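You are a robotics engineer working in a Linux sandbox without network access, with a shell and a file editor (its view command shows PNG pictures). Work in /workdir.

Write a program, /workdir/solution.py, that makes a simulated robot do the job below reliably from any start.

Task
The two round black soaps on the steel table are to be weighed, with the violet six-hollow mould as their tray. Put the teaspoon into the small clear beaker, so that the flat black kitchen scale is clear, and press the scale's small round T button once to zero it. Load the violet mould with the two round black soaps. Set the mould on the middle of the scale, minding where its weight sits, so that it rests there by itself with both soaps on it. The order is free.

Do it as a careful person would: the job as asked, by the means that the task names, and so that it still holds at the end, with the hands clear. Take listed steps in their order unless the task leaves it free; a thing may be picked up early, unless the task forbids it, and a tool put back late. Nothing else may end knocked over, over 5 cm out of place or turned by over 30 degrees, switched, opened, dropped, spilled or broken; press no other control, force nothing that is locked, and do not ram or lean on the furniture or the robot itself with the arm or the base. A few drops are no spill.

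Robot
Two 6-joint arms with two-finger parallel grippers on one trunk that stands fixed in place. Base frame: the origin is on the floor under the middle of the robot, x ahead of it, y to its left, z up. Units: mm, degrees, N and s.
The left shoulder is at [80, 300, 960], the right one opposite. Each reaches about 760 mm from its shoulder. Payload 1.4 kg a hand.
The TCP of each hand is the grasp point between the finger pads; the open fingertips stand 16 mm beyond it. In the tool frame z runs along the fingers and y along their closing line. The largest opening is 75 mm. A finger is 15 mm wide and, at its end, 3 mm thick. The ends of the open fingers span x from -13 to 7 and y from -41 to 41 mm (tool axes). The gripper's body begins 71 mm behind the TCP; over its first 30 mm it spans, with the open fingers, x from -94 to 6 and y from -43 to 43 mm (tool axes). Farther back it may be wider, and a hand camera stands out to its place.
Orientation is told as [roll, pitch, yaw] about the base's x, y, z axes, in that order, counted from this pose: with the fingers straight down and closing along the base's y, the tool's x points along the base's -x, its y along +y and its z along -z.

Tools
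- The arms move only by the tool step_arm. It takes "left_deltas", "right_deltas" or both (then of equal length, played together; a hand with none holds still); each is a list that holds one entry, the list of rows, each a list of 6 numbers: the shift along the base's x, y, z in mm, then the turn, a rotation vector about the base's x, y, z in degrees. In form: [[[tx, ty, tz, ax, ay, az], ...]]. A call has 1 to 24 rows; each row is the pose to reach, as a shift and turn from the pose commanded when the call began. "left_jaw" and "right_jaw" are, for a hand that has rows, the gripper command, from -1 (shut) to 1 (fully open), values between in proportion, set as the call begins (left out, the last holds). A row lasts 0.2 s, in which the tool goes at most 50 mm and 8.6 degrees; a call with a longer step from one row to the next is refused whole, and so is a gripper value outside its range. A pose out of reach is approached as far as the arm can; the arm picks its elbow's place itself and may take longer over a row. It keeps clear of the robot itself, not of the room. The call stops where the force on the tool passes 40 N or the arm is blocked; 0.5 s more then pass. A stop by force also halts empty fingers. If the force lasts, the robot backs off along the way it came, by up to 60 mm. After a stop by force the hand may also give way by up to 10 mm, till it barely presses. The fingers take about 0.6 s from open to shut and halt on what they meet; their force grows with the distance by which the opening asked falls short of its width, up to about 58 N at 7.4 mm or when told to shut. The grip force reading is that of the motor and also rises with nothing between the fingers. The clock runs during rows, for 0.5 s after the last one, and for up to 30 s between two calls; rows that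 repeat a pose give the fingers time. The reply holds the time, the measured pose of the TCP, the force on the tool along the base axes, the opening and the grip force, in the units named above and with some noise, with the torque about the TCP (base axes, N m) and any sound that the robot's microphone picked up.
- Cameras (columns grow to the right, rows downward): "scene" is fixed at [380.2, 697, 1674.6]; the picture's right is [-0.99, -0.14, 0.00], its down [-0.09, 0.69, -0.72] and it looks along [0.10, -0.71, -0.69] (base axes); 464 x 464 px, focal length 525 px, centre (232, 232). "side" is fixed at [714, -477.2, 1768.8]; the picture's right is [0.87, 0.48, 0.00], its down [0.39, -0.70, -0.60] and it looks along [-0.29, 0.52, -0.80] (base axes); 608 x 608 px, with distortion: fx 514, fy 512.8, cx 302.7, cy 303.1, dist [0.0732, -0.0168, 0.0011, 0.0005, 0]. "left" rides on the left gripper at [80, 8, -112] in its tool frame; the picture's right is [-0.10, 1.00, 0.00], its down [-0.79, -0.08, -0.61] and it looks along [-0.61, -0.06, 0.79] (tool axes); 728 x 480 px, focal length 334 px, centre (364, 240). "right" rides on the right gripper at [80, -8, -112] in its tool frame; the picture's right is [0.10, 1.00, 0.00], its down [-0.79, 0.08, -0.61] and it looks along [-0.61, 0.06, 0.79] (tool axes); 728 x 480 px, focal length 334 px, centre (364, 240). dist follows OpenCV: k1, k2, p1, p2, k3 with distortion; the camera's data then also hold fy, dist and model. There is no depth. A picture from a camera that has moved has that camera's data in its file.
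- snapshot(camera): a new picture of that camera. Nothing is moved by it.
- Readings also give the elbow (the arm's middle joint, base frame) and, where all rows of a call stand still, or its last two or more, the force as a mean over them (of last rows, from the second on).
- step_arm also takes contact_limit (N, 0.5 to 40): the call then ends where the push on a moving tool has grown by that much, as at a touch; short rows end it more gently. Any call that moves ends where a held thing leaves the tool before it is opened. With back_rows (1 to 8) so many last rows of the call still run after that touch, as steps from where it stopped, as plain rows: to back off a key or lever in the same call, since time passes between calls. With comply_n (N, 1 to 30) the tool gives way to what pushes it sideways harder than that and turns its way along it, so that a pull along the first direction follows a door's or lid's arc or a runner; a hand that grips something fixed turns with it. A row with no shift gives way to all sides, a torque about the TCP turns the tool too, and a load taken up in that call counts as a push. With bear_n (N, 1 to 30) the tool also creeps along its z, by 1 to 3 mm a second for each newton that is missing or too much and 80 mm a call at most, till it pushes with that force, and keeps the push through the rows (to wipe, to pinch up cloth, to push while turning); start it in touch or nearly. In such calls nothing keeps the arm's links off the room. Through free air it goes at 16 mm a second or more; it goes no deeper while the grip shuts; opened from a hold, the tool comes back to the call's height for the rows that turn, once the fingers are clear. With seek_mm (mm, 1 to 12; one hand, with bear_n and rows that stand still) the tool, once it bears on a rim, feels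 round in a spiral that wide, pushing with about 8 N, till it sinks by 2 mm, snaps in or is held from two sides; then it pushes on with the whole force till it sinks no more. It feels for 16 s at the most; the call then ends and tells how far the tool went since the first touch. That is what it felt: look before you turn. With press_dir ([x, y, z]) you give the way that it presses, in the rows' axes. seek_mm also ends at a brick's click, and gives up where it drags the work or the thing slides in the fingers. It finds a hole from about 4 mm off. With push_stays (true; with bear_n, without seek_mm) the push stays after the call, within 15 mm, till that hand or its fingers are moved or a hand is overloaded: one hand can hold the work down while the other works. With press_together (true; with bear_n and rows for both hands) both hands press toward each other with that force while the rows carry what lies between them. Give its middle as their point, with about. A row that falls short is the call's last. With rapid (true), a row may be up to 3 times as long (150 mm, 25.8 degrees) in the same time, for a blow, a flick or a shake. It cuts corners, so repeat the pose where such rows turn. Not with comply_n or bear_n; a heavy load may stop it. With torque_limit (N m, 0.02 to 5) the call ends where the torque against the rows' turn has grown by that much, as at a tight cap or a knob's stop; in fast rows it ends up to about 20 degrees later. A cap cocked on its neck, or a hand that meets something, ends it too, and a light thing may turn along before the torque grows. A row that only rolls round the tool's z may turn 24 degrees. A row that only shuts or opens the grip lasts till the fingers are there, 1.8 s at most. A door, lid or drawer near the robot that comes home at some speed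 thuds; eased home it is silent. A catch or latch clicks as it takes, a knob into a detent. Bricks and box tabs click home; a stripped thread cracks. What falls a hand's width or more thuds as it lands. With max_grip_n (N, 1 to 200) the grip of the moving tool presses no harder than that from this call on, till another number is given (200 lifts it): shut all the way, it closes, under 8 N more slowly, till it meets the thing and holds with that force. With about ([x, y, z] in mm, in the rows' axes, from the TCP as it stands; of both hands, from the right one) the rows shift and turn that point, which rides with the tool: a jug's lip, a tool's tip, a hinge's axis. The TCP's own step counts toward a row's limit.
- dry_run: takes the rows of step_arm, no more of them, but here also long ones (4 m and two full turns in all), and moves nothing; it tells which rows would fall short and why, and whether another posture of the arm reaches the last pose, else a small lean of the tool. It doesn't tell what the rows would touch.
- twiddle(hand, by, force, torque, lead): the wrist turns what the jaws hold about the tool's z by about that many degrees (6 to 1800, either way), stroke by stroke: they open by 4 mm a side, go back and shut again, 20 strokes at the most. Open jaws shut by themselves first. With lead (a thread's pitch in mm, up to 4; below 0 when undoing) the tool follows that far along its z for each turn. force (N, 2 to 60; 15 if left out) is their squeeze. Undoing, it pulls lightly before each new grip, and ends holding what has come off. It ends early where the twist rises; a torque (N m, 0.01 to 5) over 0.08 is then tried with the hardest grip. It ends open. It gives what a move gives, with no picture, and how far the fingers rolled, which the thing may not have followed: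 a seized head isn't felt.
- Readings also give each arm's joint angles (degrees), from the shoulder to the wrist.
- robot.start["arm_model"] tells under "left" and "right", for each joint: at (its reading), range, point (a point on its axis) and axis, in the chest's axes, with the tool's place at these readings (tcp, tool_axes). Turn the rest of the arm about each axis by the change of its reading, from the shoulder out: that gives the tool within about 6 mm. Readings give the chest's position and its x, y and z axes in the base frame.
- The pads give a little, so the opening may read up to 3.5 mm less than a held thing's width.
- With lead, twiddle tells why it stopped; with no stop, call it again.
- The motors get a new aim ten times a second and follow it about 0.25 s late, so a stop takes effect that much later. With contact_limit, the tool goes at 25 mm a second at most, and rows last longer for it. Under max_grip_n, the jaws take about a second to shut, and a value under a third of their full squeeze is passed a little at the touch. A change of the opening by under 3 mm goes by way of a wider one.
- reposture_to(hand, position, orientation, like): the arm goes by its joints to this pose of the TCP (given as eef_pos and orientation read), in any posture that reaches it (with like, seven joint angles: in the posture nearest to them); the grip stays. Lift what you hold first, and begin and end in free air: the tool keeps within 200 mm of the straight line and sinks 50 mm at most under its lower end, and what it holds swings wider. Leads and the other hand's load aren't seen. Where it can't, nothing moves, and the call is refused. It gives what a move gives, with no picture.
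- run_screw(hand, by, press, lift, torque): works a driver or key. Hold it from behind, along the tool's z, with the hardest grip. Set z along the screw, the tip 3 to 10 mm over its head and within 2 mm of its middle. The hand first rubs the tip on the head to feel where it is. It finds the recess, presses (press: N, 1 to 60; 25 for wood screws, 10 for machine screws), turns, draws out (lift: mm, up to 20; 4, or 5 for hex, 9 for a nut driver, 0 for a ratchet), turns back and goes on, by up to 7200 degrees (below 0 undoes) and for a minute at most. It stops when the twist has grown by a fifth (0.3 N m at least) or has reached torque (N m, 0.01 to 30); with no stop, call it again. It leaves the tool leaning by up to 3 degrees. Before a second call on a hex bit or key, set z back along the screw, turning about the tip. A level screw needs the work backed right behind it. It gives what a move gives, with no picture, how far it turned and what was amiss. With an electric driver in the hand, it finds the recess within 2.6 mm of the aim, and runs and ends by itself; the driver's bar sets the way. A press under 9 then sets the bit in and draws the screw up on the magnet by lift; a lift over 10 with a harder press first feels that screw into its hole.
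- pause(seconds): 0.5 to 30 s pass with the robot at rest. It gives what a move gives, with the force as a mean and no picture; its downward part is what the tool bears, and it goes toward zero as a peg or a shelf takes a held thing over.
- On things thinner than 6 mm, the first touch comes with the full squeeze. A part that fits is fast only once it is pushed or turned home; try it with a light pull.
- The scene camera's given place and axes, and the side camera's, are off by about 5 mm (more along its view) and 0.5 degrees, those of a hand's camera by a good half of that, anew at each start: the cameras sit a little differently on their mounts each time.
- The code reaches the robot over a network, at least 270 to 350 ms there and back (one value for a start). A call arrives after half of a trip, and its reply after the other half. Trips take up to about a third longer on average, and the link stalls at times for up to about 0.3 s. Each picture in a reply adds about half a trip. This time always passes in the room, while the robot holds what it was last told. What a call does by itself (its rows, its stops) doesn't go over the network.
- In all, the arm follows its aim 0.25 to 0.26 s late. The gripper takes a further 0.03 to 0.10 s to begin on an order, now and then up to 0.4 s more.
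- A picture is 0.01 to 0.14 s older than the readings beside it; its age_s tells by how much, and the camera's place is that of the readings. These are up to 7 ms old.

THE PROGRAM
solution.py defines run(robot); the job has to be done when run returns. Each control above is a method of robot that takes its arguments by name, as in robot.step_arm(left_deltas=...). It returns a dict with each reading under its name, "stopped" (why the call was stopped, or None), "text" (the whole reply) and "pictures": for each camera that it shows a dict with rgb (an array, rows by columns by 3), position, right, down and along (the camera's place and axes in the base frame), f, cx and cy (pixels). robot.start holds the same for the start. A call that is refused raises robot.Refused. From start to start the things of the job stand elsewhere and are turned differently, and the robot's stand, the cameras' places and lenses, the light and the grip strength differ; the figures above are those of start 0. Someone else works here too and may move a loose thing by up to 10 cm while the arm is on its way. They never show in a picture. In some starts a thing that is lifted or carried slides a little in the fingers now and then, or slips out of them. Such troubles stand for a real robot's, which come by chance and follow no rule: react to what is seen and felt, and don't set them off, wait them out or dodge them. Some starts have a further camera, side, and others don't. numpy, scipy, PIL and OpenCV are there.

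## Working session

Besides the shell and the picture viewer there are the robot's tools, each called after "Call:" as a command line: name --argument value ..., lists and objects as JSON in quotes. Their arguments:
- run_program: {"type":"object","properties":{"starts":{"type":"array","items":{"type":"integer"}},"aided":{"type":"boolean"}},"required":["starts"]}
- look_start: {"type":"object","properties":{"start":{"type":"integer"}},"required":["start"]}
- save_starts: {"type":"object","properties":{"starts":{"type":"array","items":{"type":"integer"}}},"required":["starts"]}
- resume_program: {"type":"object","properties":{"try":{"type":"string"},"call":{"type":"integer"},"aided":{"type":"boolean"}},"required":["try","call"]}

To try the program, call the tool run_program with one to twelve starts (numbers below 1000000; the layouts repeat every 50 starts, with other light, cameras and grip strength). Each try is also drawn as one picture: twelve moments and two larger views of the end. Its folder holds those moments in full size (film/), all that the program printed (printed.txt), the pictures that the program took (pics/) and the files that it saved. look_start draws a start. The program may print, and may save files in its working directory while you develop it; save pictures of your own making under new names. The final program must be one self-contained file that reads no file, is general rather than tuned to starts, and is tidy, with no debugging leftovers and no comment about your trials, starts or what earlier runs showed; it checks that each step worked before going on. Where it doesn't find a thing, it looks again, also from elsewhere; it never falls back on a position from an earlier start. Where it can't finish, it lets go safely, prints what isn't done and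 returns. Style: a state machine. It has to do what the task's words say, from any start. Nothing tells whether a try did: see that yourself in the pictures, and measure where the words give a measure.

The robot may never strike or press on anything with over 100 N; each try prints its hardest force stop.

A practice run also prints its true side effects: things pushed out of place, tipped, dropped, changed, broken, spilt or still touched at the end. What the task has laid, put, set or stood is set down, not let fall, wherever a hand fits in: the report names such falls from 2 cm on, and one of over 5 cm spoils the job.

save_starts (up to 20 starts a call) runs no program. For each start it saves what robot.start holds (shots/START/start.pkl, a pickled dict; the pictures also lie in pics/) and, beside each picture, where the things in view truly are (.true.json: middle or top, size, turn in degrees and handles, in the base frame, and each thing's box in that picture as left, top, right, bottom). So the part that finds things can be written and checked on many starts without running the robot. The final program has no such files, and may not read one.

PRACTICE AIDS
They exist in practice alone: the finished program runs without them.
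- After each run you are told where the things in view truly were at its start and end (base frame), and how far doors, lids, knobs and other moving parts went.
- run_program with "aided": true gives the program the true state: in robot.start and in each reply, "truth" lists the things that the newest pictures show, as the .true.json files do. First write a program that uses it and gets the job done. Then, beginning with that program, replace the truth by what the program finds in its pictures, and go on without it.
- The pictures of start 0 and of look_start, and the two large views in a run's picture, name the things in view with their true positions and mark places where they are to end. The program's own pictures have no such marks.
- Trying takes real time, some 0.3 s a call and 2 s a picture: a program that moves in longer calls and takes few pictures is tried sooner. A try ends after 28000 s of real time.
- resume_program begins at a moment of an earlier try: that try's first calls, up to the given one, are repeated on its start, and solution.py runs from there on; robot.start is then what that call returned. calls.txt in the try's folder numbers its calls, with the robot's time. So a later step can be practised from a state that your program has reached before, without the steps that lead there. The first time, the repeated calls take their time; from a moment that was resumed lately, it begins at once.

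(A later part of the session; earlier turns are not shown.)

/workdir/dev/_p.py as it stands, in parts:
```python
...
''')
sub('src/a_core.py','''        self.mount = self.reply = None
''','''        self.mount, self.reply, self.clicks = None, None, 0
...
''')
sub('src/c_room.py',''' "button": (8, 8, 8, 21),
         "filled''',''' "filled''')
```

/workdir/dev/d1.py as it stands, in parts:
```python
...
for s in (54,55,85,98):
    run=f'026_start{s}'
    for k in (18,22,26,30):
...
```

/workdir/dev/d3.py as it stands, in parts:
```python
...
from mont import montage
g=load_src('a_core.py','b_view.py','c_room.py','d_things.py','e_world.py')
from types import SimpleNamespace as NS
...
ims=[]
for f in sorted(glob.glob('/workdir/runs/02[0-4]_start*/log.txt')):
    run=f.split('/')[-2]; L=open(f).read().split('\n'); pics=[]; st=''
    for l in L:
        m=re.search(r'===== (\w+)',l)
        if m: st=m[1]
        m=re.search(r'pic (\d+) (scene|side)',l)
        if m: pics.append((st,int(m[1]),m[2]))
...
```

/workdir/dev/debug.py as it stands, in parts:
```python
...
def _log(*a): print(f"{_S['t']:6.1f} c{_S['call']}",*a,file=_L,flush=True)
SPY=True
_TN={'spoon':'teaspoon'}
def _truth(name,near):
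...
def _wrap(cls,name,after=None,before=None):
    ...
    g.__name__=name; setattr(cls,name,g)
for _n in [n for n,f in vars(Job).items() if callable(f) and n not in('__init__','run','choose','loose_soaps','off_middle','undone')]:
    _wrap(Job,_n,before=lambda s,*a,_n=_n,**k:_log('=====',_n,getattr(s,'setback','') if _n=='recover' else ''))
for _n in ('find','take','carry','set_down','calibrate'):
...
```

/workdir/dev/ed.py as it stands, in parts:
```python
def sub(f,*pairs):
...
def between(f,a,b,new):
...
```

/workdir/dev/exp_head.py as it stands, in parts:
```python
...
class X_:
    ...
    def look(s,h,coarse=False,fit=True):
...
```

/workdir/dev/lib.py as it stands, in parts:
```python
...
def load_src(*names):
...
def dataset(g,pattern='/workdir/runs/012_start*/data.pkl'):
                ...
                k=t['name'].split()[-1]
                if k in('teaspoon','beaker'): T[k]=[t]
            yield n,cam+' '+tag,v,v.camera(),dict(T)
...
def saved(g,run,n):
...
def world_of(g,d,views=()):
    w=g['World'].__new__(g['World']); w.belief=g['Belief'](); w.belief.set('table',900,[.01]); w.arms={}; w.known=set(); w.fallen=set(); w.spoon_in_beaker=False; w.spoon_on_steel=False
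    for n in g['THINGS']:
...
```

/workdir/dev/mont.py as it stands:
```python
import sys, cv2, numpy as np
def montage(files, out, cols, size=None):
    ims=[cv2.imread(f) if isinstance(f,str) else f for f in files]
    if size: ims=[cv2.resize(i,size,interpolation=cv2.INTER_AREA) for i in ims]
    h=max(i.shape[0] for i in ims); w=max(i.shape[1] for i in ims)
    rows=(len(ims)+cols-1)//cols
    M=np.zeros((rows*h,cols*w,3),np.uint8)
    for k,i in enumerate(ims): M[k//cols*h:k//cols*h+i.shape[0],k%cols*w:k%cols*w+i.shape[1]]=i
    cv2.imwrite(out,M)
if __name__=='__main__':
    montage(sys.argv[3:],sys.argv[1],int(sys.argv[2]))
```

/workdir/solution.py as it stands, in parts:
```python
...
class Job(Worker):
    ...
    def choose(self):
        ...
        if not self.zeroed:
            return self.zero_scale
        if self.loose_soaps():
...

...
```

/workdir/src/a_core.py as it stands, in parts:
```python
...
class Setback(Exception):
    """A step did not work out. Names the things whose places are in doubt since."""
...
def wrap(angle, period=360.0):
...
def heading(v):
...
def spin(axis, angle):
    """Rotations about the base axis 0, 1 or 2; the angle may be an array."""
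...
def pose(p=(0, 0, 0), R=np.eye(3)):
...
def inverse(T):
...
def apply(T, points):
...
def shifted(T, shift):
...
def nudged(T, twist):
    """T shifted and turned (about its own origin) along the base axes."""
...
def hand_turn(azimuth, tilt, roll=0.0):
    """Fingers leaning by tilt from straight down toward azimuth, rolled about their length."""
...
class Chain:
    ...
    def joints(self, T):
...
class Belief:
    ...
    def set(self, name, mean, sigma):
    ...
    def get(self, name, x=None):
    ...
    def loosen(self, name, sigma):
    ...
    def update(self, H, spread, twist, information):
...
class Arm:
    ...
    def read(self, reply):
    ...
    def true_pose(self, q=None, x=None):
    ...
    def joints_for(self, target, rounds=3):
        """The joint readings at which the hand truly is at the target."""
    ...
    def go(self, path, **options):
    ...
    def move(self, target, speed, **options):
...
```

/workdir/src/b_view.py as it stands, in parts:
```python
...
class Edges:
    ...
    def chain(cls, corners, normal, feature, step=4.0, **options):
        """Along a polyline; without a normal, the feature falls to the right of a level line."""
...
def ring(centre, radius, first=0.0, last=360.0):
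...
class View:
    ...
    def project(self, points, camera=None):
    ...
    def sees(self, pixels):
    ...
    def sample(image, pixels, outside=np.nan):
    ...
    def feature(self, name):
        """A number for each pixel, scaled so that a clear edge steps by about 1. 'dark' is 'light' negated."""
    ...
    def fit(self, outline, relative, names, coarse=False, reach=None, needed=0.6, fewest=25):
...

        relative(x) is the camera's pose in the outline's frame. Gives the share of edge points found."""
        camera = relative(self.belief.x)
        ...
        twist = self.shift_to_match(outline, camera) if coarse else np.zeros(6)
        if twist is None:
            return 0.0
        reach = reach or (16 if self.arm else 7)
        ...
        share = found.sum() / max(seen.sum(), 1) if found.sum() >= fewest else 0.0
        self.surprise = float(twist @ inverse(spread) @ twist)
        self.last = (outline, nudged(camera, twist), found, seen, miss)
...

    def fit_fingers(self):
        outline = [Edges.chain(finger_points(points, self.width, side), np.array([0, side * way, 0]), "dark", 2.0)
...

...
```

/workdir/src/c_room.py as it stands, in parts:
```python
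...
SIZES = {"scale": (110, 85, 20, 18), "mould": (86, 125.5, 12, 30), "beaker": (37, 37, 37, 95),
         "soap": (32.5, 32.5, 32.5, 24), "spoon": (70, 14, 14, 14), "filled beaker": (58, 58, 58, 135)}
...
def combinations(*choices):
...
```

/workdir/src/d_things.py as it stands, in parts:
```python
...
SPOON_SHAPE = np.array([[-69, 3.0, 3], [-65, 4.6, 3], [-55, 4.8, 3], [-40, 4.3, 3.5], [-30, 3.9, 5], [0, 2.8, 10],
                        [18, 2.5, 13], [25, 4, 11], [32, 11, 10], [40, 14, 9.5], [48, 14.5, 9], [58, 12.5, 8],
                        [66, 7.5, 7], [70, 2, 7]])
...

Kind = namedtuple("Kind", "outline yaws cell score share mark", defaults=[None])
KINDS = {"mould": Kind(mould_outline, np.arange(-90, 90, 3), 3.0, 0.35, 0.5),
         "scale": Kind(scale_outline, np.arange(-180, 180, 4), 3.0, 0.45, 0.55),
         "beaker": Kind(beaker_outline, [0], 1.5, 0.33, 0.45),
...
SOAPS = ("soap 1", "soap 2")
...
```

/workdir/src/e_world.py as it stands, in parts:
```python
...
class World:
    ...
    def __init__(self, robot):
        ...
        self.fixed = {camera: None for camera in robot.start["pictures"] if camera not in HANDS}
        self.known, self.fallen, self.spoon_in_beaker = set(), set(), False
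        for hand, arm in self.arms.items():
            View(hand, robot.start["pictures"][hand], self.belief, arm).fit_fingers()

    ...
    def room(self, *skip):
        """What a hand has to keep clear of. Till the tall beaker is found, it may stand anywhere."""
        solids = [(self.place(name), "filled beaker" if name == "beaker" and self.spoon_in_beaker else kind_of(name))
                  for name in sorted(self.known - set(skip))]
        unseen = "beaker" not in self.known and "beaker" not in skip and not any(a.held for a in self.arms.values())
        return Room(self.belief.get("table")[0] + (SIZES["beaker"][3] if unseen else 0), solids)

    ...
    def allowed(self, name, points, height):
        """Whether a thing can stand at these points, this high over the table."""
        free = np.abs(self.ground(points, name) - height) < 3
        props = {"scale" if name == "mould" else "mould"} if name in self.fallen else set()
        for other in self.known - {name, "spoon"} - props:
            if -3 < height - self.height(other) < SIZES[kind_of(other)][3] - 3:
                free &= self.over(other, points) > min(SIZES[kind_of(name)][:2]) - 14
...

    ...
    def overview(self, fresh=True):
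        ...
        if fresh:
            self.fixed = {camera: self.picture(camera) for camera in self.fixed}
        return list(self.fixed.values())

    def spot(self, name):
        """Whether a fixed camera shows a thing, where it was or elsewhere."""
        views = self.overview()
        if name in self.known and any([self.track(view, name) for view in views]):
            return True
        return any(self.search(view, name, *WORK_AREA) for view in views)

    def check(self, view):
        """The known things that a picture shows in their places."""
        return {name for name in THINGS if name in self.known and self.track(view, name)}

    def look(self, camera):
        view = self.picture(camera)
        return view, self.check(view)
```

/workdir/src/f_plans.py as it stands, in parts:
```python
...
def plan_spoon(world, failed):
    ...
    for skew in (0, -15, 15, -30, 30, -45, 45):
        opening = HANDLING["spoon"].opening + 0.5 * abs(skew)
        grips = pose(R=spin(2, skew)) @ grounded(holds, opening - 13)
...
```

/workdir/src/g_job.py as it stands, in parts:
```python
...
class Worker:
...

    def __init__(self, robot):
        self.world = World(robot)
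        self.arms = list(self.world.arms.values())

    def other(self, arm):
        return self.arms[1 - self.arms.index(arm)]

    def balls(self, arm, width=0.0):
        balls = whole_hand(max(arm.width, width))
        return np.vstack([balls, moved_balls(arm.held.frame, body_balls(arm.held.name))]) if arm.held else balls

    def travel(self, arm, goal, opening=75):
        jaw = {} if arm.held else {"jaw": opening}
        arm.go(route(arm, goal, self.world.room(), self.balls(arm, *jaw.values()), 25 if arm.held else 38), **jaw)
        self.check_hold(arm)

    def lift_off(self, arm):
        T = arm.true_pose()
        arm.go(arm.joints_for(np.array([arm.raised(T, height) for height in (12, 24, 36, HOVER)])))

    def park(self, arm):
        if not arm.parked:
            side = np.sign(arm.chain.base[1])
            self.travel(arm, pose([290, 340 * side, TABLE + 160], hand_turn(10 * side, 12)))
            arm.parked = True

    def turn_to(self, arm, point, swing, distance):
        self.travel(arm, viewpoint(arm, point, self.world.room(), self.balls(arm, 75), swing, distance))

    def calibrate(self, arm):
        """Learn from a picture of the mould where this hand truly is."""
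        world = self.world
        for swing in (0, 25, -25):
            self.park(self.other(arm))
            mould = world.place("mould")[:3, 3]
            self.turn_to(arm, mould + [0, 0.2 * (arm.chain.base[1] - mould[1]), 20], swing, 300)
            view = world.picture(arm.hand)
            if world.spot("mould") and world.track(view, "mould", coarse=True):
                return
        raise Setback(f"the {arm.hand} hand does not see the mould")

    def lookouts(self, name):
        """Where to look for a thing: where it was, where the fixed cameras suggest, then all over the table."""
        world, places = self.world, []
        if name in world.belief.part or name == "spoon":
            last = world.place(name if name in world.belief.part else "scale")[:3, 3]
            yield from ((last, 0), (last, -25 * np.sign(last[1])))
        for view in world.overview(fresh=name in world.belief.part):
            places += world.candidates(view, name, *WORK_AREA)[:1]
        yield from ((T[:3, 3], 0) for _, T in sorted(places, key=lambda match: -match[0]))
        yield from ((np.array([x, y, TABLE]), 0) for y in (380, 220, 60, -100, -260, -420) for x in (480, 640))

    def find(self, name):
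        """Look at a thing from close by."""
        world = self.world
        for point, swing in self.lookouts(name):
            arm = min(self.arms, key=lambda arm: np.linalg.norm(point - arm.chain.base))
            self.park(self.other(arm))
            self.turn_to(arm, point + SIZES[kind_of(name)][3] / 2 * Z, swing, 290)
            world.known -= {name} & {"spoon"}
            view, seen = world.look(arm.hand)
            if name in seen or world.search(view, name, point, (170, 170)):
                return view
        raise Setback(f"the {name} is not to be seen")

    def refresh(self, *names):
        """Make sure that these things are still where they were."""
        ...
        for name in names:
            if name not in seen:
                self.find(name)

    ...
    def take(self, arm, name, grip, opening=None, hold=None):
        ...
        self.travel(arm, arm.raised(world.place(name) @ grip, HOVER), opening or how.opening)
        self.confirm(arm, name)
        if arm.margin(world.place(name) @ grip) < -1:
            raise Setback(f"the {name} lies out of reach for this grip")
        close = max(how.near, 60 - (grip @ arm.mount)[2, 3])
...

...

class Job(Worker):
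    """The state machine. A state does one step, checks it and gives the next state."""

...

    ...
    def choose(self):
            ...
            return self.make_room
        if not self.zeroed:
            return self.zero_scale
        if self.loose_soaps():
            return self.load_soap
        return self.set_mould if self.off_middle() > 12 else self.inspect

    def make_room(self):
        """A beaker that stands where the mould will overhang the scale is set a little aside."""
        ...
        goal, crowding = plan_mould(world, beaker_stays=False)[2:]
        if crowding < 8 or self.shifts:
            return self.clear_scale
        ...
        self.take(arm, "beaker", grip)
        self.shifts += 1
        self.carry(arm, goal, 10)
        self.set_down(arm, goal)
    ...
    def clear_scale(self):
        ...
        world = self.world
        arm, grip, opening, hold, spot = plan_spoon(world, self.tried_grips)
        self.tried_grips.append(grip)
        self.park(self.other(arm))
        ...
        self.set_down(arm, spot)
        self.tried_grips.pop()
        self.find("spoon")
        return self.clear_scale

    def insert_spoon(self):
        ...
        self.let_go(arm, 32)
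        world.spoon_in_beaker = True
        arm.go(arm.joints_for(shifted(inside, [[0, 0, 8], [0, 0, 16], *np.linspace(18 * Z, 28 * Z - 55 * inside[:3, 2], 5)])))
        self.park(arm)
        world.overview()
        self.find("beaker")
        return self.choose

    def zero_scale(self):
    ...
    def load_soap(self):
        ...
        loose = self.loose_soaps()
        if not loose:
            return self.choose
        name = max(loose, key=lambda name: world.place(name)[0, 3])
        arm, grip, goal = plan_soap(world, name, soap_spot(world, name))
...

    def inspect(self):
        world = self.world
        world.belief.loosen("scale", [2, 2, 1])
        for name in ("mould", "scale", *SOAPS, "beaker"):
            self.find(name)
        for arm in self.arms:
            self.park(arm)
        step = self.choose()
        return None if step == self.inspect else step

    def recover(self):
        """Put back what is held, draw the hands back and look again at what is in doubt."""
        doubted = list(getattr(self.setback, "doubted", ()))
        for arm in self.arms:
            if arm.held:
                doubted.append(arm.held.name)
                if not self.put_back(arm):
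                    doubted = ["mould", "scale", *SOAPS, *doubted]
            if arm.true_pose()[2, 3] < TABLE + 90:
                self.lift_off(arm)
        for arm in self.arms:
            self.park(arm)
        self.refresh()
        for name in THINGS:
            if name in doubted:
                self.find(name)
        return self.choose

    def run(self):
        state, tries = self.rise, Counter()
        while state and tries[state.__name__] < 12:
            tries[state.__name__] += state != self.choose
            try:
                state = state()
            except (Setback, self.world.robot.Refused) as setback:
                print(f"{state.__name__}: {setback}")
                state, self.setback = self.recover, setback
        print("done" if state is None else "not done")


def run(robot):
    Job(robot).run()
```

```bash
cd /workdir/dev; cat p _p.py; cp -r ../src /tmp/src_bak1; cat > mk.sh <<'E'
#!/bin/bash
cd /workdir; cat src/[a-g]_*.py $@ > solution.py
[ -n "$1" ] && sed -i 's/^        if share < needed or /        self.surprise = float(twist @ inverse(spread) @ twist); self.last = (outline, nudged(camera, twist), found, seen, miss)\n&/' solution.py
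python3 -m pyflakes solution.py 2>/dev/null; python3 -c "import solution"
E
./p <<'E'
between('b_view.py','        self.surprise = float','    def fit_fingers','''        if share < needed or twist @ inverse(spread) @ twist > 60:
            return False
        self.belief.update(H, spread, twist, information)
        return True

''')
sub('b_view.py','''Gives the share of edge points found."""''','''Tells whether it matched."""''','''        if twist is None:
            return 0.0''','''        if twist is None:
            return False''')
sub('e_world.py','''        self.known, self.fallen, self.spoon_in_beaker = set(), set(), False
''','''        self.first, self.known, self.fallen, self.faint = None, set(), set(), set()
''',
'''        solids = [(self.place(name), "filled beaker" if name == "beaker" and self.spoon_in_beaker else kind_of(name))
                  for name in sorted(self.known - set(skip))]
        unseen = "beaker" not in self.known and "beaker" not in skip and not any(a.held for a in self.arms.values())
''','''        held = {arm.held.name for arm in self.arms.values() if arm.held}
        filled = "spoon" not in self.known | held
        solids = [(self.place(name), "filled beaker" if name == "beaker" and filled else kind_of(name))
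                  for name in sorted(self.known - set(skip))]
        unseen = "beaker" not in self.known | set(skip) and not held
''',
'''        free = np.abs(self.ground(points, name) - height) < 3
''','''        free = np.abs(self.ground(points, name) - height) < 3
        if name == "spoon":
            free &= self.over("scale", points) < 15
''',
'''            self.fixed = {camera: self.picture(camera) for camera in self.fixed}
        return list(self.fixed.values())
''','''            self.fixed = {camera: self.picture(camera) for camera in self.fixed}
            self.first = self.first or self.fixed
        return list(self.fixed.values())

    def change(self, points):
        """How much the overview has changed at these points since the first one, from 0 to 1; 0.3 where hidden."""
        total, count = 0.003, 0.01
        for view, first in zip(self.fixed.values(), self.first.values()):
            step = view.feature("light") - first.feature("light")
            step = cv2.medianBlur(np.minimum(np.abs(step - np.median(step)) * 5, 1), 3)
            pixels = view.project(points)
            seen = view.sees(pixels) & first.sees(pixels)
            total, count = total + seen * view.sample(step, pixels, 0), count + seen
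        return total / count

    def spoon_shows_in_beaker(self):
        """Whether something as large as the spoon's bowl has turned up low in the beaker."""
        middles = np.vstack([25 * Z, ring(25 * Z, 10)[:-1:12]])
        bowl = np.stack(combinations([-6, 0, 6], [-6, 0, 6], np.arange(-12, 13, 6)), 1)
        return self.change(self.place("beaker")[:3, 3] + middles[:, None] + bowl).mean(1).max() > 0.2

    def spot_spoon(self):
        """Look for the spoon beside the scale. On steel it is too faint to show but as a change of its shape."""
        centre, (half_x, half_y) = WORK_AREA
        grid = centre + np.moveaxis(np.mgrid[-half_x:half_x:2, -half_y:half_y:2, 2:3], 0, -1)[:, :, 0]
        grid[..., 2] += self.ground(grid, "spoon")
        change, yaws = self.change(grid).astype(np.float32), KINDS["spoon"].yaws
        scores = np.ones((len(yaws), *change.shape), np.float32) * (self.over("scale", grid) > 0)
        for score, yaw in zip(scores, yaws):
            for stencil in spoon_stencils(yaw):
                score *= np.maximum(cv2.filter2D(change, -1, stencil), 0) ** 0.5
        k, i, j = np.unravel_index(scores.argmax(), scores.shape)
        if scores[k, i, j] > 0.25:
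            self.put("spoon", pose(grid[i, j], spin(2, yaws[k])))
            self.faint.add("spoon")
        return "spoon" in self.known
''',
'''if name in self.known and self.track(view, name)}''','''if name in self.known - self.faint and self.track(view, name)}''')
sub('d_things.py','''Kind = namedtuple(''','''def spoon_stencils(yaw):
    """For the bowl and the handle: weights on a 2 mm grid, above 0 on the spoon and below 0 round it."""
    along, across = np.tensordot(spin(2, -yaw)[:2, :2], 2 * np.mgrid[-44:45, -44:45], 1)
    outside = np.hypot(np.maximum(np.abs(across) - np.interp(along, *SPOON_SHAPE.T[:2]), 0),
                       np.maximum(np.abs(along) - 70, 0))
    for part in (along > 22, along < 22):
        on, around = part & (outside < 2), part & (outside > 7) & (outside < 15)
        yield on / on.sum() - 1.5 * around / around.sum()


Kind = namedtuple(''')
E
sed -i 's/w.spoon_in_beaker=False; w.spoon_on_steel=False/w.faint=set()/' lib.py
cat > d2.py <<'E'
from lib import *
import re
g=load_src('a_core.py','b_view.py','c_room.py','d_things.py','e_world.py')
src=open('/workdir/src/e_world.py').read().replace("        if scores[k, i, j] > 0.25:","        self.sc=scores[k,i,j]\n        if scores[k, i, j] > 0.25:").replace(".mean(1).max() > 0.2",".mean(1).max()")
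exec(src,g)
from types import SimpleNamespace as NS
G=NS(**g)
def mk(run,now,ref,cams=(0,1)):
    V=[saved(g,run,now[j]) for j in cams]; w=world_of(g,V[0][1]); w.known.discard('spoon')
    w.fixed={j:v for j,(v,d) in zip(cams,V)}; w.first={j:saved(g,run,ref[j])[0] for j in cams}; return w,V[-1][1]
if sys.argv[1]=='0':
  for s in (54,55,85,98):
    for k in (18,22,26,30):
        o=f'{s} {k}'
        for cams in ((0,1),(0,)):
            w,d=mk(f'026_start{s}',(k,k+1),(1,2),cams)
            if d['truth'].get('teaspoon'): t=d['truth']['teaspoon'][0]
            ok=w.spot_spoon(); o+=f' | {w.sc:.2f}'
            if ok: T=w.place('spoon'); o+=f" {((T[:2,3]-t['centre'][:2])@G.spin(2,t['yaw'])[:2,:2]).round()} {G.wrap(G.heading(T[:3,0])-t['yaw']):.0f}"
        print(o)
else:
  for f in sorted(glob.glob('/workdir/runs/02[0-4]_start*/log.txt')):
    run=f.split('/')[-2]; L=open(f).read().split('\n'); pics=[]; st=''
    for l in L:
        m=re.search(r'===== (\w+)',l)
        if m: st=m[1]
        m=re.search(r'pic (\d+) (scene|side)',l)
        if m: pics.append((st,int(m[1])))
    S=[n for s,n in pics if s=='survey']; pos=[n for s,n in pics if s=='zero_scale'][:2]
    if len(pos)<2: continue
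    o=run[1:3]+'.'+run[9:]
    try:
        for P in (S[-2:],pos):
            for cams in((0,1),(0,)): w,d=mk(run,P,S[:2],cams); o+=f' {w.spoon_shows_in_beaker():.2f}'
            o+=' |'
        w,d=mk(run,pos,S[:2]); w.spot_spoon(); o+=f' f{w.sc:.2f}'
    except KeyError: continue
    print(o,end='   ')
E
python3 d2.py 0 > /tmp/a.txt 2>&1 & python3 d2.py 1 2>&1 | fold -w 200 > /tmp/b.txt; wait; cat /tmp/a.txt /tmp/b.txt
```

```text
#!/bin/bash
# apply a patch script from stdin, then build with the harness
cd /workdir/dev; (echo "from ed import *"; cat) > _p.py; python3 _p.py && ./mk.sh dev/debug.py && echo built
from ed import *
between('src/g_job.py','        for depth in (11, 18):','        self.lift_off(arm)\n        world.belief.loosen("scale", [2, 2, 1])\n        if not self.zeroed','''        clicks = arm.clicks
        arm.settle(shifted(touch, 11 * Z))
        for depth in (11, 18):
            if arm.clicks == clicks:
                arm.move(shifted(touch, -depth * Z), 6, touching=True)
        self.zeroed = arm.clicks > clicks
''')
sub('src/a_core.py','''        self.mount = self.reply = None
''','''        self.mount, self.reply, self.clicks = None, None, 0
''','''        self.read(self.reply)
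''','''        self.read(self.reply)
        self.clicks += "click" in self.reply["text"]
''')
sub('src/f_plans.py','''        costs += relaid.min(0) if skew else onward
''','''        costs += relaid.min(0) if skew else onward
        tips = apply(inverse(world.place("scale")) @ world.place("spoon") @ grips, fingertip_balls(opening)[:, :3])
        costs += 2 * np.maximum(16 - np.linalg.norm(tips - BUTTON, axis=-1).min(1), 0)
''')
sub('src/c_room.py',''' "button": (8, 8, 8, 21),
         "filled''',''' "filled''')
Traceback (most recent call last):
  File "/workdir/dev/d2.py", line 18, in <module>
    ok=w.spot_spoon(); o+=f' | {w.sc:.2f}'
       ^^^^^^^^^^^^
AttributeError: 'World' object has no attribute 'spot_spoon'
Traceback (most recent call last):
  File "/workdir/dev/d2.py", line 34, in <module>
    for cams in((0,1),(0,)): w,d=mk(run,P,S[:2],cams); o+=f' {w.spoon_shows_in_beaker():.2f}'
                                                              ^^^^^^^^^^^^^^^^^^^^^^^
AttributeError: 'World' object has no attribute 'spoon_shows_in_beaker'Traceback (most recent call last):
  File "/workdir/dev/_p.py", line 2, in <module>
    between('b_view.py','        self.surprise = float','    def fit_fingers','''        if share < needed or twist @ inverse(spread) @ twist > 60:
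    ~~~~~~~^^^^^^^^^^^^^^^^^^^^^^^^^^^^^^^^^^^^^^^^^^^^^^^^^^^^^^^^^^^^^^^^^^^^^^^^^^^^^^^^^^^^^^^^^^^^^^^^^^^^^^^^^^^^^^^^^^^^^^^^^^^^^^^^^^^^^^^^
                return False
                ^^^^^^^^^^^^
    ...<2 lines>...
    
    
    ''')
    ^^^^
  File "/workdir/dev/ed.py", line 7, in between
    f='/workdir/'+f; s=open(f).read(); i=s.index(a); j=s.index(b,i+1) if b else len(s)
                       ~~~~^^^
FileNotFoundError: [Errno 2] No such file or directory: '/workdir/b_view.py'
```

```bash
cd /workdir/dev; cat ed.py; sed -i "s#f='/workdir/'+f;#f='/workdir/'+(f if '/' in f else 'src/'+f);#" ed.py; python3 _p.py && ./mk.sh dev/debug.py; python3 d2.py 0 > /tmp/a.txt 2>&1 & python3 d2.py 1 2>&1 | fold -w 200 > /tmp/b.txt; wait; cat /tmp/a.txt /tmp/b.txt
```

```text
def sub(f,*pairs):
    f='/workdir/'+f; s=open(f).read()
    for a,b in zip(pairs[::2],pairs[1::2]):
        assert a in s,(f,a); s=s.replace(a,b)
    open(f,'w').write(s)
def between(f,a,b,new):
    f='/workdir/'+f; s=open(f).read(); i=s.index(a); j=s.index(b,i+1) if b else len(s)
    open(f,'w').write(s[:i]+new+s[j:])
54 18 | 0.33 [-186.  -52.] -95 | 0.40 [ 6. 16.] -19
54 22 | 0.36 [-1. -1.] 1 | 0.48 [-3.  1.] -3
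54 26 | 0.39 [-1. -1.] -1 | 0.46 [-1. -1.] -1
54 30 | 0.37 [-110. -280.] -87 | 0.48 [-3.  1.] -3
55 18 | 0.50 [17. -7.] -3 | 0.38 [ 50. -47.] 69
55 22 | 0.55 [16. -5.] -4 | 0.36 [26. 15.] -28
55 26 | 0.34 [10.  9.] -2 | 0.37 [75. 47.] -26
55 30 | 0.52 [7. 8.] -7 | 0.41 [65. 57.] -35
85 18 | 0.57 [ 8. -2.] 1 | 0.56 [ 7. -1.] 1
85 22 | 0.52 [ 8. -4.] 1 | 0.48 [12. -6.] -3
85 26 | 0.47 [10.  3.] -1 | 0.45 [7. 4.] 3
85 30 | 0.55 [11. -0.] 0 | 0.57 [10. -2.] 0
98 18 | 0.60 [-3. -5.] -1 | 0.66 [-3. -5.] -1
98 22 | 0.39 [-1.  1.] -3 | 0.52 [-3.  2.] -3
98 26 | 0.56 [-5.  1.] -3 | 0.59 [-5.  1.] -3
98 30 | 0.41 [-1.  4.] -6 | 0.43 [-2.  6.] -6
20.0 0.02 0.04 | 0.63 0.39 | f0.31   20.10 0.04 0.01 | 0.74 0.93 | f0.18   20.11 0.28 0.47 | 0.60 0.63 | f0.23   20.12 0.07 0.14 | 0.86 0.86 | f0.17   20.13 0.18 0.02 | 0.78 0.42 | f0.23   20.2 0.05 0
.09 | 0.91 0.92 | f0.25   20.3 0.04 0.01 | 0.72 0.99 | f0.23   20.5 0.20 0.07 | 0.79 0.68 | f0.18   20.6 0.15 0.02 | 0.53 0.48 | f0.21   20.7 0.10 0.03 | 0.52 0.26 | f0.19   20.8 0.04 0.24 | 0.62 0.28
 | f0.22   21.1 0.04 0.08 | 0.90 0.93 | f0.30   21.12 0.03 0.04 | 0.88 0.86 | f0.15   21.23 0.03 0.03 | 0.62 0.84 | f0.22   21.30 0.02 0.02 | 0.86 0.73 | f0.18   21.32 0.02 0.02 | 0.70 0.88 | f0.17   
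21.33 0.02 0.03 | 0.95 0.48 | f0.35   21.41 0.09 0.02 | 0.43 0.23 | f0.18   22.17 0.13 0.30 | 0.61 0.30 | f0.32   22.23 0.02 0.03 | 0.60 0.88 | f0.18   22.26 0.02 0.02 | 0.73 0.92 | f0.24   22.3 0.04 
0.02 | 0.75 0.98 | f0.17   22.30 0.02 0.02 | 0.91 0.82 | f0.19   22.41 0.08 0.02 | 0.72 0.71 | f0.18   24.10 0.02 0.01 | 0.63 0.61 | f0.16   24.17 0.13 0.30 | 0.47 0.30 | f0.20   24.2 0.05 0.08 | 0.71
 0.80 | f0.22   24.23 0.02 0.03 | 0.66 0.84 | f0.17   24.3 0.33 0.39 | 0.86 0.93 | f0.17   24.30 0.02 0.02 | 0.76 0.58 | f0.18   24.41 0.08 0.02 | 0.88 0.80 | f0.18   24.44 0.02 0.02 | 0.65 0.93 | f0.
15   24.49 0.02 0.03 | 0.75 0.84 | f0.20   
```

```bash
cd /workdir/dev; cat > d4.py <<'E'
import sys; sys.argv=['x','2']
s=open('d2.py').read().split("if sys.argv[1]=='0'")[0]; exec(s)
from mont import montage
ims=[]
for run,k in (('026_start54',18),('026_start54',30)):
    w,d=mk(run,(k,k+1),(1,2)); w.spot_spoon(); T=w.place('spoon')
    grid=np.stack(np.meshgrid(np.arange(370,810,2),np.arange(-240,560,2),[902],indexing='ij'),-1)[:,:,0].astype(float); grid[...,2]+=w.ground(grid,'spoon')
    im=cv2.cvtColor((w.change(grid)*255).astype(np.uint8),8)
    cv2.polylines(im,[((G.apply(T,G.SPOON_RIM)[:,1::-1]-[-240,370])/2).astype(np.int32)],True,(0,0,255)); ims.append(cv2.resize(im,None,fx=1.5,fy=1.5))
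cv2.imwrite('m.png',np.hstack(ims))
E
python3 d4.py
```

```text
(no output)
```

View /workdir/dev/m.png

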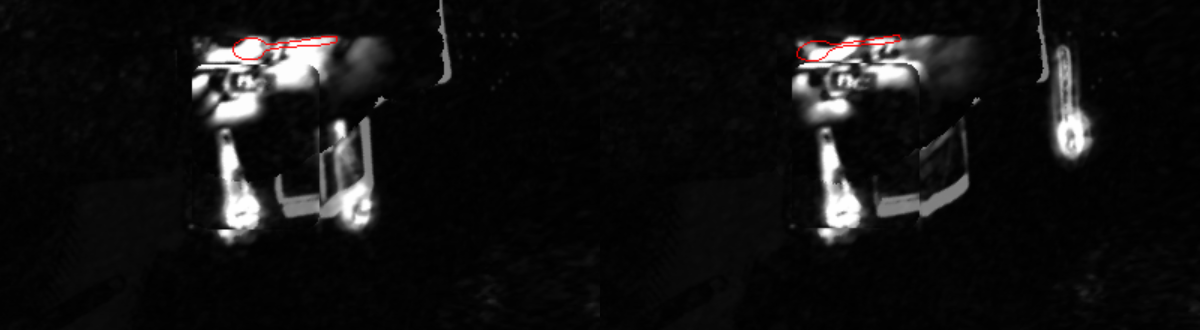

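```bash
cd /workdir/dev; ./p <<'E'
between('g_job.py','    def park(self, arm):','    def turn_to(','''    def park(self, arm):
        """Out of the way, at the same joint readings each time."""
        if not arm.parked:
            side = np.sign(arm.chain.base[1])
            q = arm.chain.joints(pose([290, 340 * side, TABLE + 165], hand_turn(10 * side, 12)))
            self.travel(arm, arm.true_pose(q))
            arm.parked = True

    def stand_back(self):
        for arm in self.arms:
            self.park(arm)

''')
between('g_job.py','    def lookouts(self, name):','    def refresh(','''    def lookouts(self, name):
        """Where to look for a thing: where it was, where the fixed cameras suggest, then all over the table."""
        world, places = self.world, []
        if name in world.belief.part:
            last = world.place(name)[:3, 3]
            yield from ((last, 0), (last, -25 * np.sign(last[1])))
        for view in world.overview(fresh=name in world.belief.part):
            places += world.candidates(view, name, *WORK_AREA)[:1]
        yield from ((T[:3, 3], 0) for _, T in sorted(places, key=lambda match: -match[0]))
        yield from ((np.array([x, y, TABLE]), 0) for y in (380, 220, 60, -100, -260, -420) for x in (480, 640))

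    def look_for(self, name, point, swing):
        """Whether the nearer hand's camera finds a thing round this point."""
        arm = min(self.arms, key=lambda arm: np.linalg.norm(point - arm.chain.base))
        self.park(self.other(arm))
        self.turn_to(arm, point + SIZES[kind_of(name)][3] / 2 * Z, swing, 290)
        view, seen = self.world.look(arm.hand)
        return name in seen or self.world.search(view, name, point, (170, 170))

    def find(self, name):
        if not any(self.look_for(name, *lookout) for lookout in self.lookouts(name)):
            raise Setback(f"the {name} is not to be seen")

''')
sub('g_job.py','''        if name not in seen:
            self.world.belief.loosen''','''        if name not in seen | self.world.faint:
            self.world.belief.loosen''')
between('g_job.py','''    def __init__(self, robot):
        super().__init__(robot)''','    def make_room(','''    def __init__(self, robot):
        super().__init__(robot)
        self.achieved, self.doubted, self.failed_grips = set(), set(), []

    def loose_soaps(self):
        return [name for name in SOAPS if not self.world.on_mould(name)]

    def off_middle(self):
        world = self.world
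        return np.linalg.norm(apply(inverse(world.place("scale")), world.place("mould")[:3, 3])[:2] - PAN[:2])

    def undone(self):
        """What is still to be done, in words, each with the state that does it, if any can."""
        if "survey" not in self.achieved:
            return [("the whole job: its things are not all found", self.survey)]
        for_spoon = self.make_room if "spoon" in self.world.known else self.seek_spoon
        steps = [("spoon in beaker" in self.achieved, "putting the spoon into the beaker: it does not show there",
                  None if "spoon off scale" in self.achieved else for_spoon),
                 ("zero" in self.achieved, "zeroing the scale", self.zero_scale),
                 (not self.loose_soaps(), "loading the mould with both soaps", self.load_soap),
                 (self.off_middle() < 12, "setting the mould on the middle of the scale", self.set_mould),
                 ("inspection" in self.achieved, "the last check", self.inspect)]
        return [(words, state) for done, words, state in steps if not done]

    def choose(self):
        return next((state for _, state in self.undone() if state), None)

    def rise(self):
        for arm in self.arms:
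            arm.move(pose(arm.reading[:3, 3] * [1, 1, 0] + (TABLE + 125) * Z, hand_turn(0, 12)), 30)
        return self.survey

    def survey(self):
        self.stand_back()
        if not self.world.spot("mould"):
            self.find("mould")
        for arm, names in zip(self.arms[::-1], (SOAPS, ("scale", "beaker"))):
            self.calibrate(arm)
            for name in names:
                self.find(name)
        self.achieved.add("survey")
        return self.choose()

    def seek_spoon(self):
        """Look for the spoon on the scale from close by, then round it, and last in the beaker."""
        world = self.world
        world.faint.discard("spoon")
        middle = world.place("scale")[:3, 3]
        last = world.place("spoon")[:3, 3] if "spoon" in world.belief.part else None
        near = last is not None and world.over("scale", last) < 15
        for point, swing in ((last if near else middle, 0), (middle, -25), (middle, 25)):
            if self.look_for("spoon", point, swing):
                return self.choose()
            self.stand_back()
            world.overview()
            if swing and world.spot_spoon():
                return self.choose()
        if last is None:
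            raise Setback("the spoon is not to be seen")
        self.achieved.add("spoon off scale")
        if world.over("beaker", last) < 40 and world.spoon_shows_in_beaker():
            self.achieved.add("spoon in beaker")
        return self.choose()

''')
sub('g_job.py','''        if crowding < 8 or self.shifts:''','''        if crowding < 8 or "room" in self.achieved:''',
'''        self.shifts += 1
''','''        self.achieved.add("room")
''',
'''plan_spoon(world, self.tried_grips)
        self.tried_grips.append(grip)''','''plan_spoon(world, self.failed_grips)
        self.failed_grips.append(grip)''',
'''        self.tried_grips.pop()
        self.find("spoon")
        return self.clear_scale
''','''        self.failed_grips.pop()
        world.known.discard("spoon")
        return self.seek_spoon
''',
'''        world.spoon_in_beaker = True
        arm.go(arm.joints_for(shifted(inside, [[0, 0, 8], [0, 0, 16], *np.linspace(18 * Z, 28 * Z - 55 * inside[:3, 2], 5)])))
        self.park(arm)
        world.overview()
        self.find("beaker")
        return self.choose
''','''        away = [8 * Z, 16 * Z, *np.linspace(18 * Z, 28 * Z - 55 * inside[:3, 2], 5)]
        world.put("spoon", world.place("beaker"))
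        world.known.discard("spoon")
        arm.go(arm.joints_for(shifted(inside, np.array(away))))
        return self.check_beaker

    def check_beaker(self):
        self.stand_back()
        self.world.overview()
        self.find("beaker")
        if not self.world.spoon_shows_in_beaker():
            raise Setback("the spoon does not show in the beaker")
        self.achieved.add("spoon in beaker")
        return self.choose()
''',
'''        self.zeroed = arm.clicks > clicks
''','''        if arm.clicks > clicks:
            self.achieved.add("zero")
''',
'''        if not self.zeroed:
            raise Setback("the T button did not click", "scale")
        return self.choose
''','''        if arm.clicks == clicks:
            raise Setback("the T button did not click", "scale")
        return self.choose()
''',
'''        if not loose:
            return self.choose
''','''        if not loose:
            return self.choose()
''',
'''        self.confirm(arm, name)
        return self.choose
''','''        self.confirm(arm, name)
        return self.choose()
''',
'''        if self.loose_soaps():
            return self.choose
''','''        if self.loose_soaps():
            return self.choose()
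''')
between('g_job.py','    def inspect(self):','def run(robot):','''    def inspect(self):
        self.world.belief.loosen("scale", [2, 2, 1])
        for name in ("mould", "scale", *SOAPS, "beaker"):
            self.find(name)
        self.stand_back()
        if not self.loose_soaps() and self.off_middle() < 12:
            self.achieved.add("inspection")
        return self.choose()

    def clear_hands(self):
        """Put back what is held and draw the hands back."""
        for arm in self.arms:
            if arm.held:
                self.doubted.add(arm.held.name)
                if not self.put_back(arm):
                    self.doubted |= {"mould", "scale", *SOAPS}
            if arm.true_pose()[2, 3] < TABLE + 90:
                self.lift_off(arm)
        self.stand_back()

    def recover(self):
        """Start afresh with empty hands, and look again at what is in doubt."""
        self.clear_hands()
        self.world.known -= self.doubted & {"spoon"}
        self.refresh()
        doubted, self.doubted = self.doubted, set()
        for name in THINGS[:-1]:
            if name in doubted:
                self.find(name)
        return self.choose()

    def give_up(self):
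        try:
            self.clear_hands()
        except (Setback, self.world.robot.Refused):
            for arm in self.arms:
                self.let_go(arm, 75)

    def run(self):
        state, tries = self.rise, Counter()
        while state:
            tries[state] += 1
            try:
                state = state() if tries[state] <= MOST_TRIES else self.give_up()
            except (Setback, self.world.robot.Refused) as setback:
                print(f"{state.__name__}: {setback}")
                self.doubted.update(getattr(setback, "doubted", ()))
                state = self.recover
        print("\\n".join("Not done: " + words for words, _ in self.undone()) or "Done.")


''')
sub('g_job.py','''class Job(Worker):''','''MOST_TRIES = 14


class Job(Worker):''')
sub('f_plans.py','''opening = HANDLING["spoon"].opening + 0.5 * abs(skew)''','''opening = HANDLING["spoon"].opening + 0.5 * abs(skew) + 12 * ("spoon" in world.faint)''')
sub('dev/debug.py',"""'off_middle','undone')]""","""'off_middle','undone','clear_hands')]""","""_log('=====',_n,getattr(s,'setback','') if _n=='recover' else ''))""","""_log('=====',_n,_S.get('why','') if _n=='recover' else ''))
_pr=print
def print(*a,**k):
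    if 'file' not in k: _S['why']=str(a[0]).split(': ',1)[-1]
    _pr(*a,**k)
_wrap(World,'spoon_shows_in_beaker',lambda w,r:_log('   in beaker',r))
_wrap(World,'spot_spoon',lambda w,r:_log('   spot_spoon',r,*([w.place('spoon')[:3,3],round(heading(w.place('spoon')[:3,0])),_truth('spoon',0)] if r else [])))""")
E
grep -n "spoon_in_beaker\|self.zeroed\|surveyed\|return self.choose$" ../src/*.py
```

```text
built
```

```bash
cd /workdir/dev; sed -i 's/^SPY=True/SPY=False/' debug.py; ./p <<'E'
sub('g_job.py','''zip(self.arms[::-1], (SOAPS, ("scale", "beaker")))''','''zip(self.arms, (("scale", "beaker"), SOAPS))''',
'''            self.stand_back()
            world.overview()
            if swing and world.spot_spoon():
                return self.choose()
''','''            if swing:
                self.stand_back()
                world.overview()
                if world.spot_spoon():
                    return self.choose()
''')
E
```

```text
built
```

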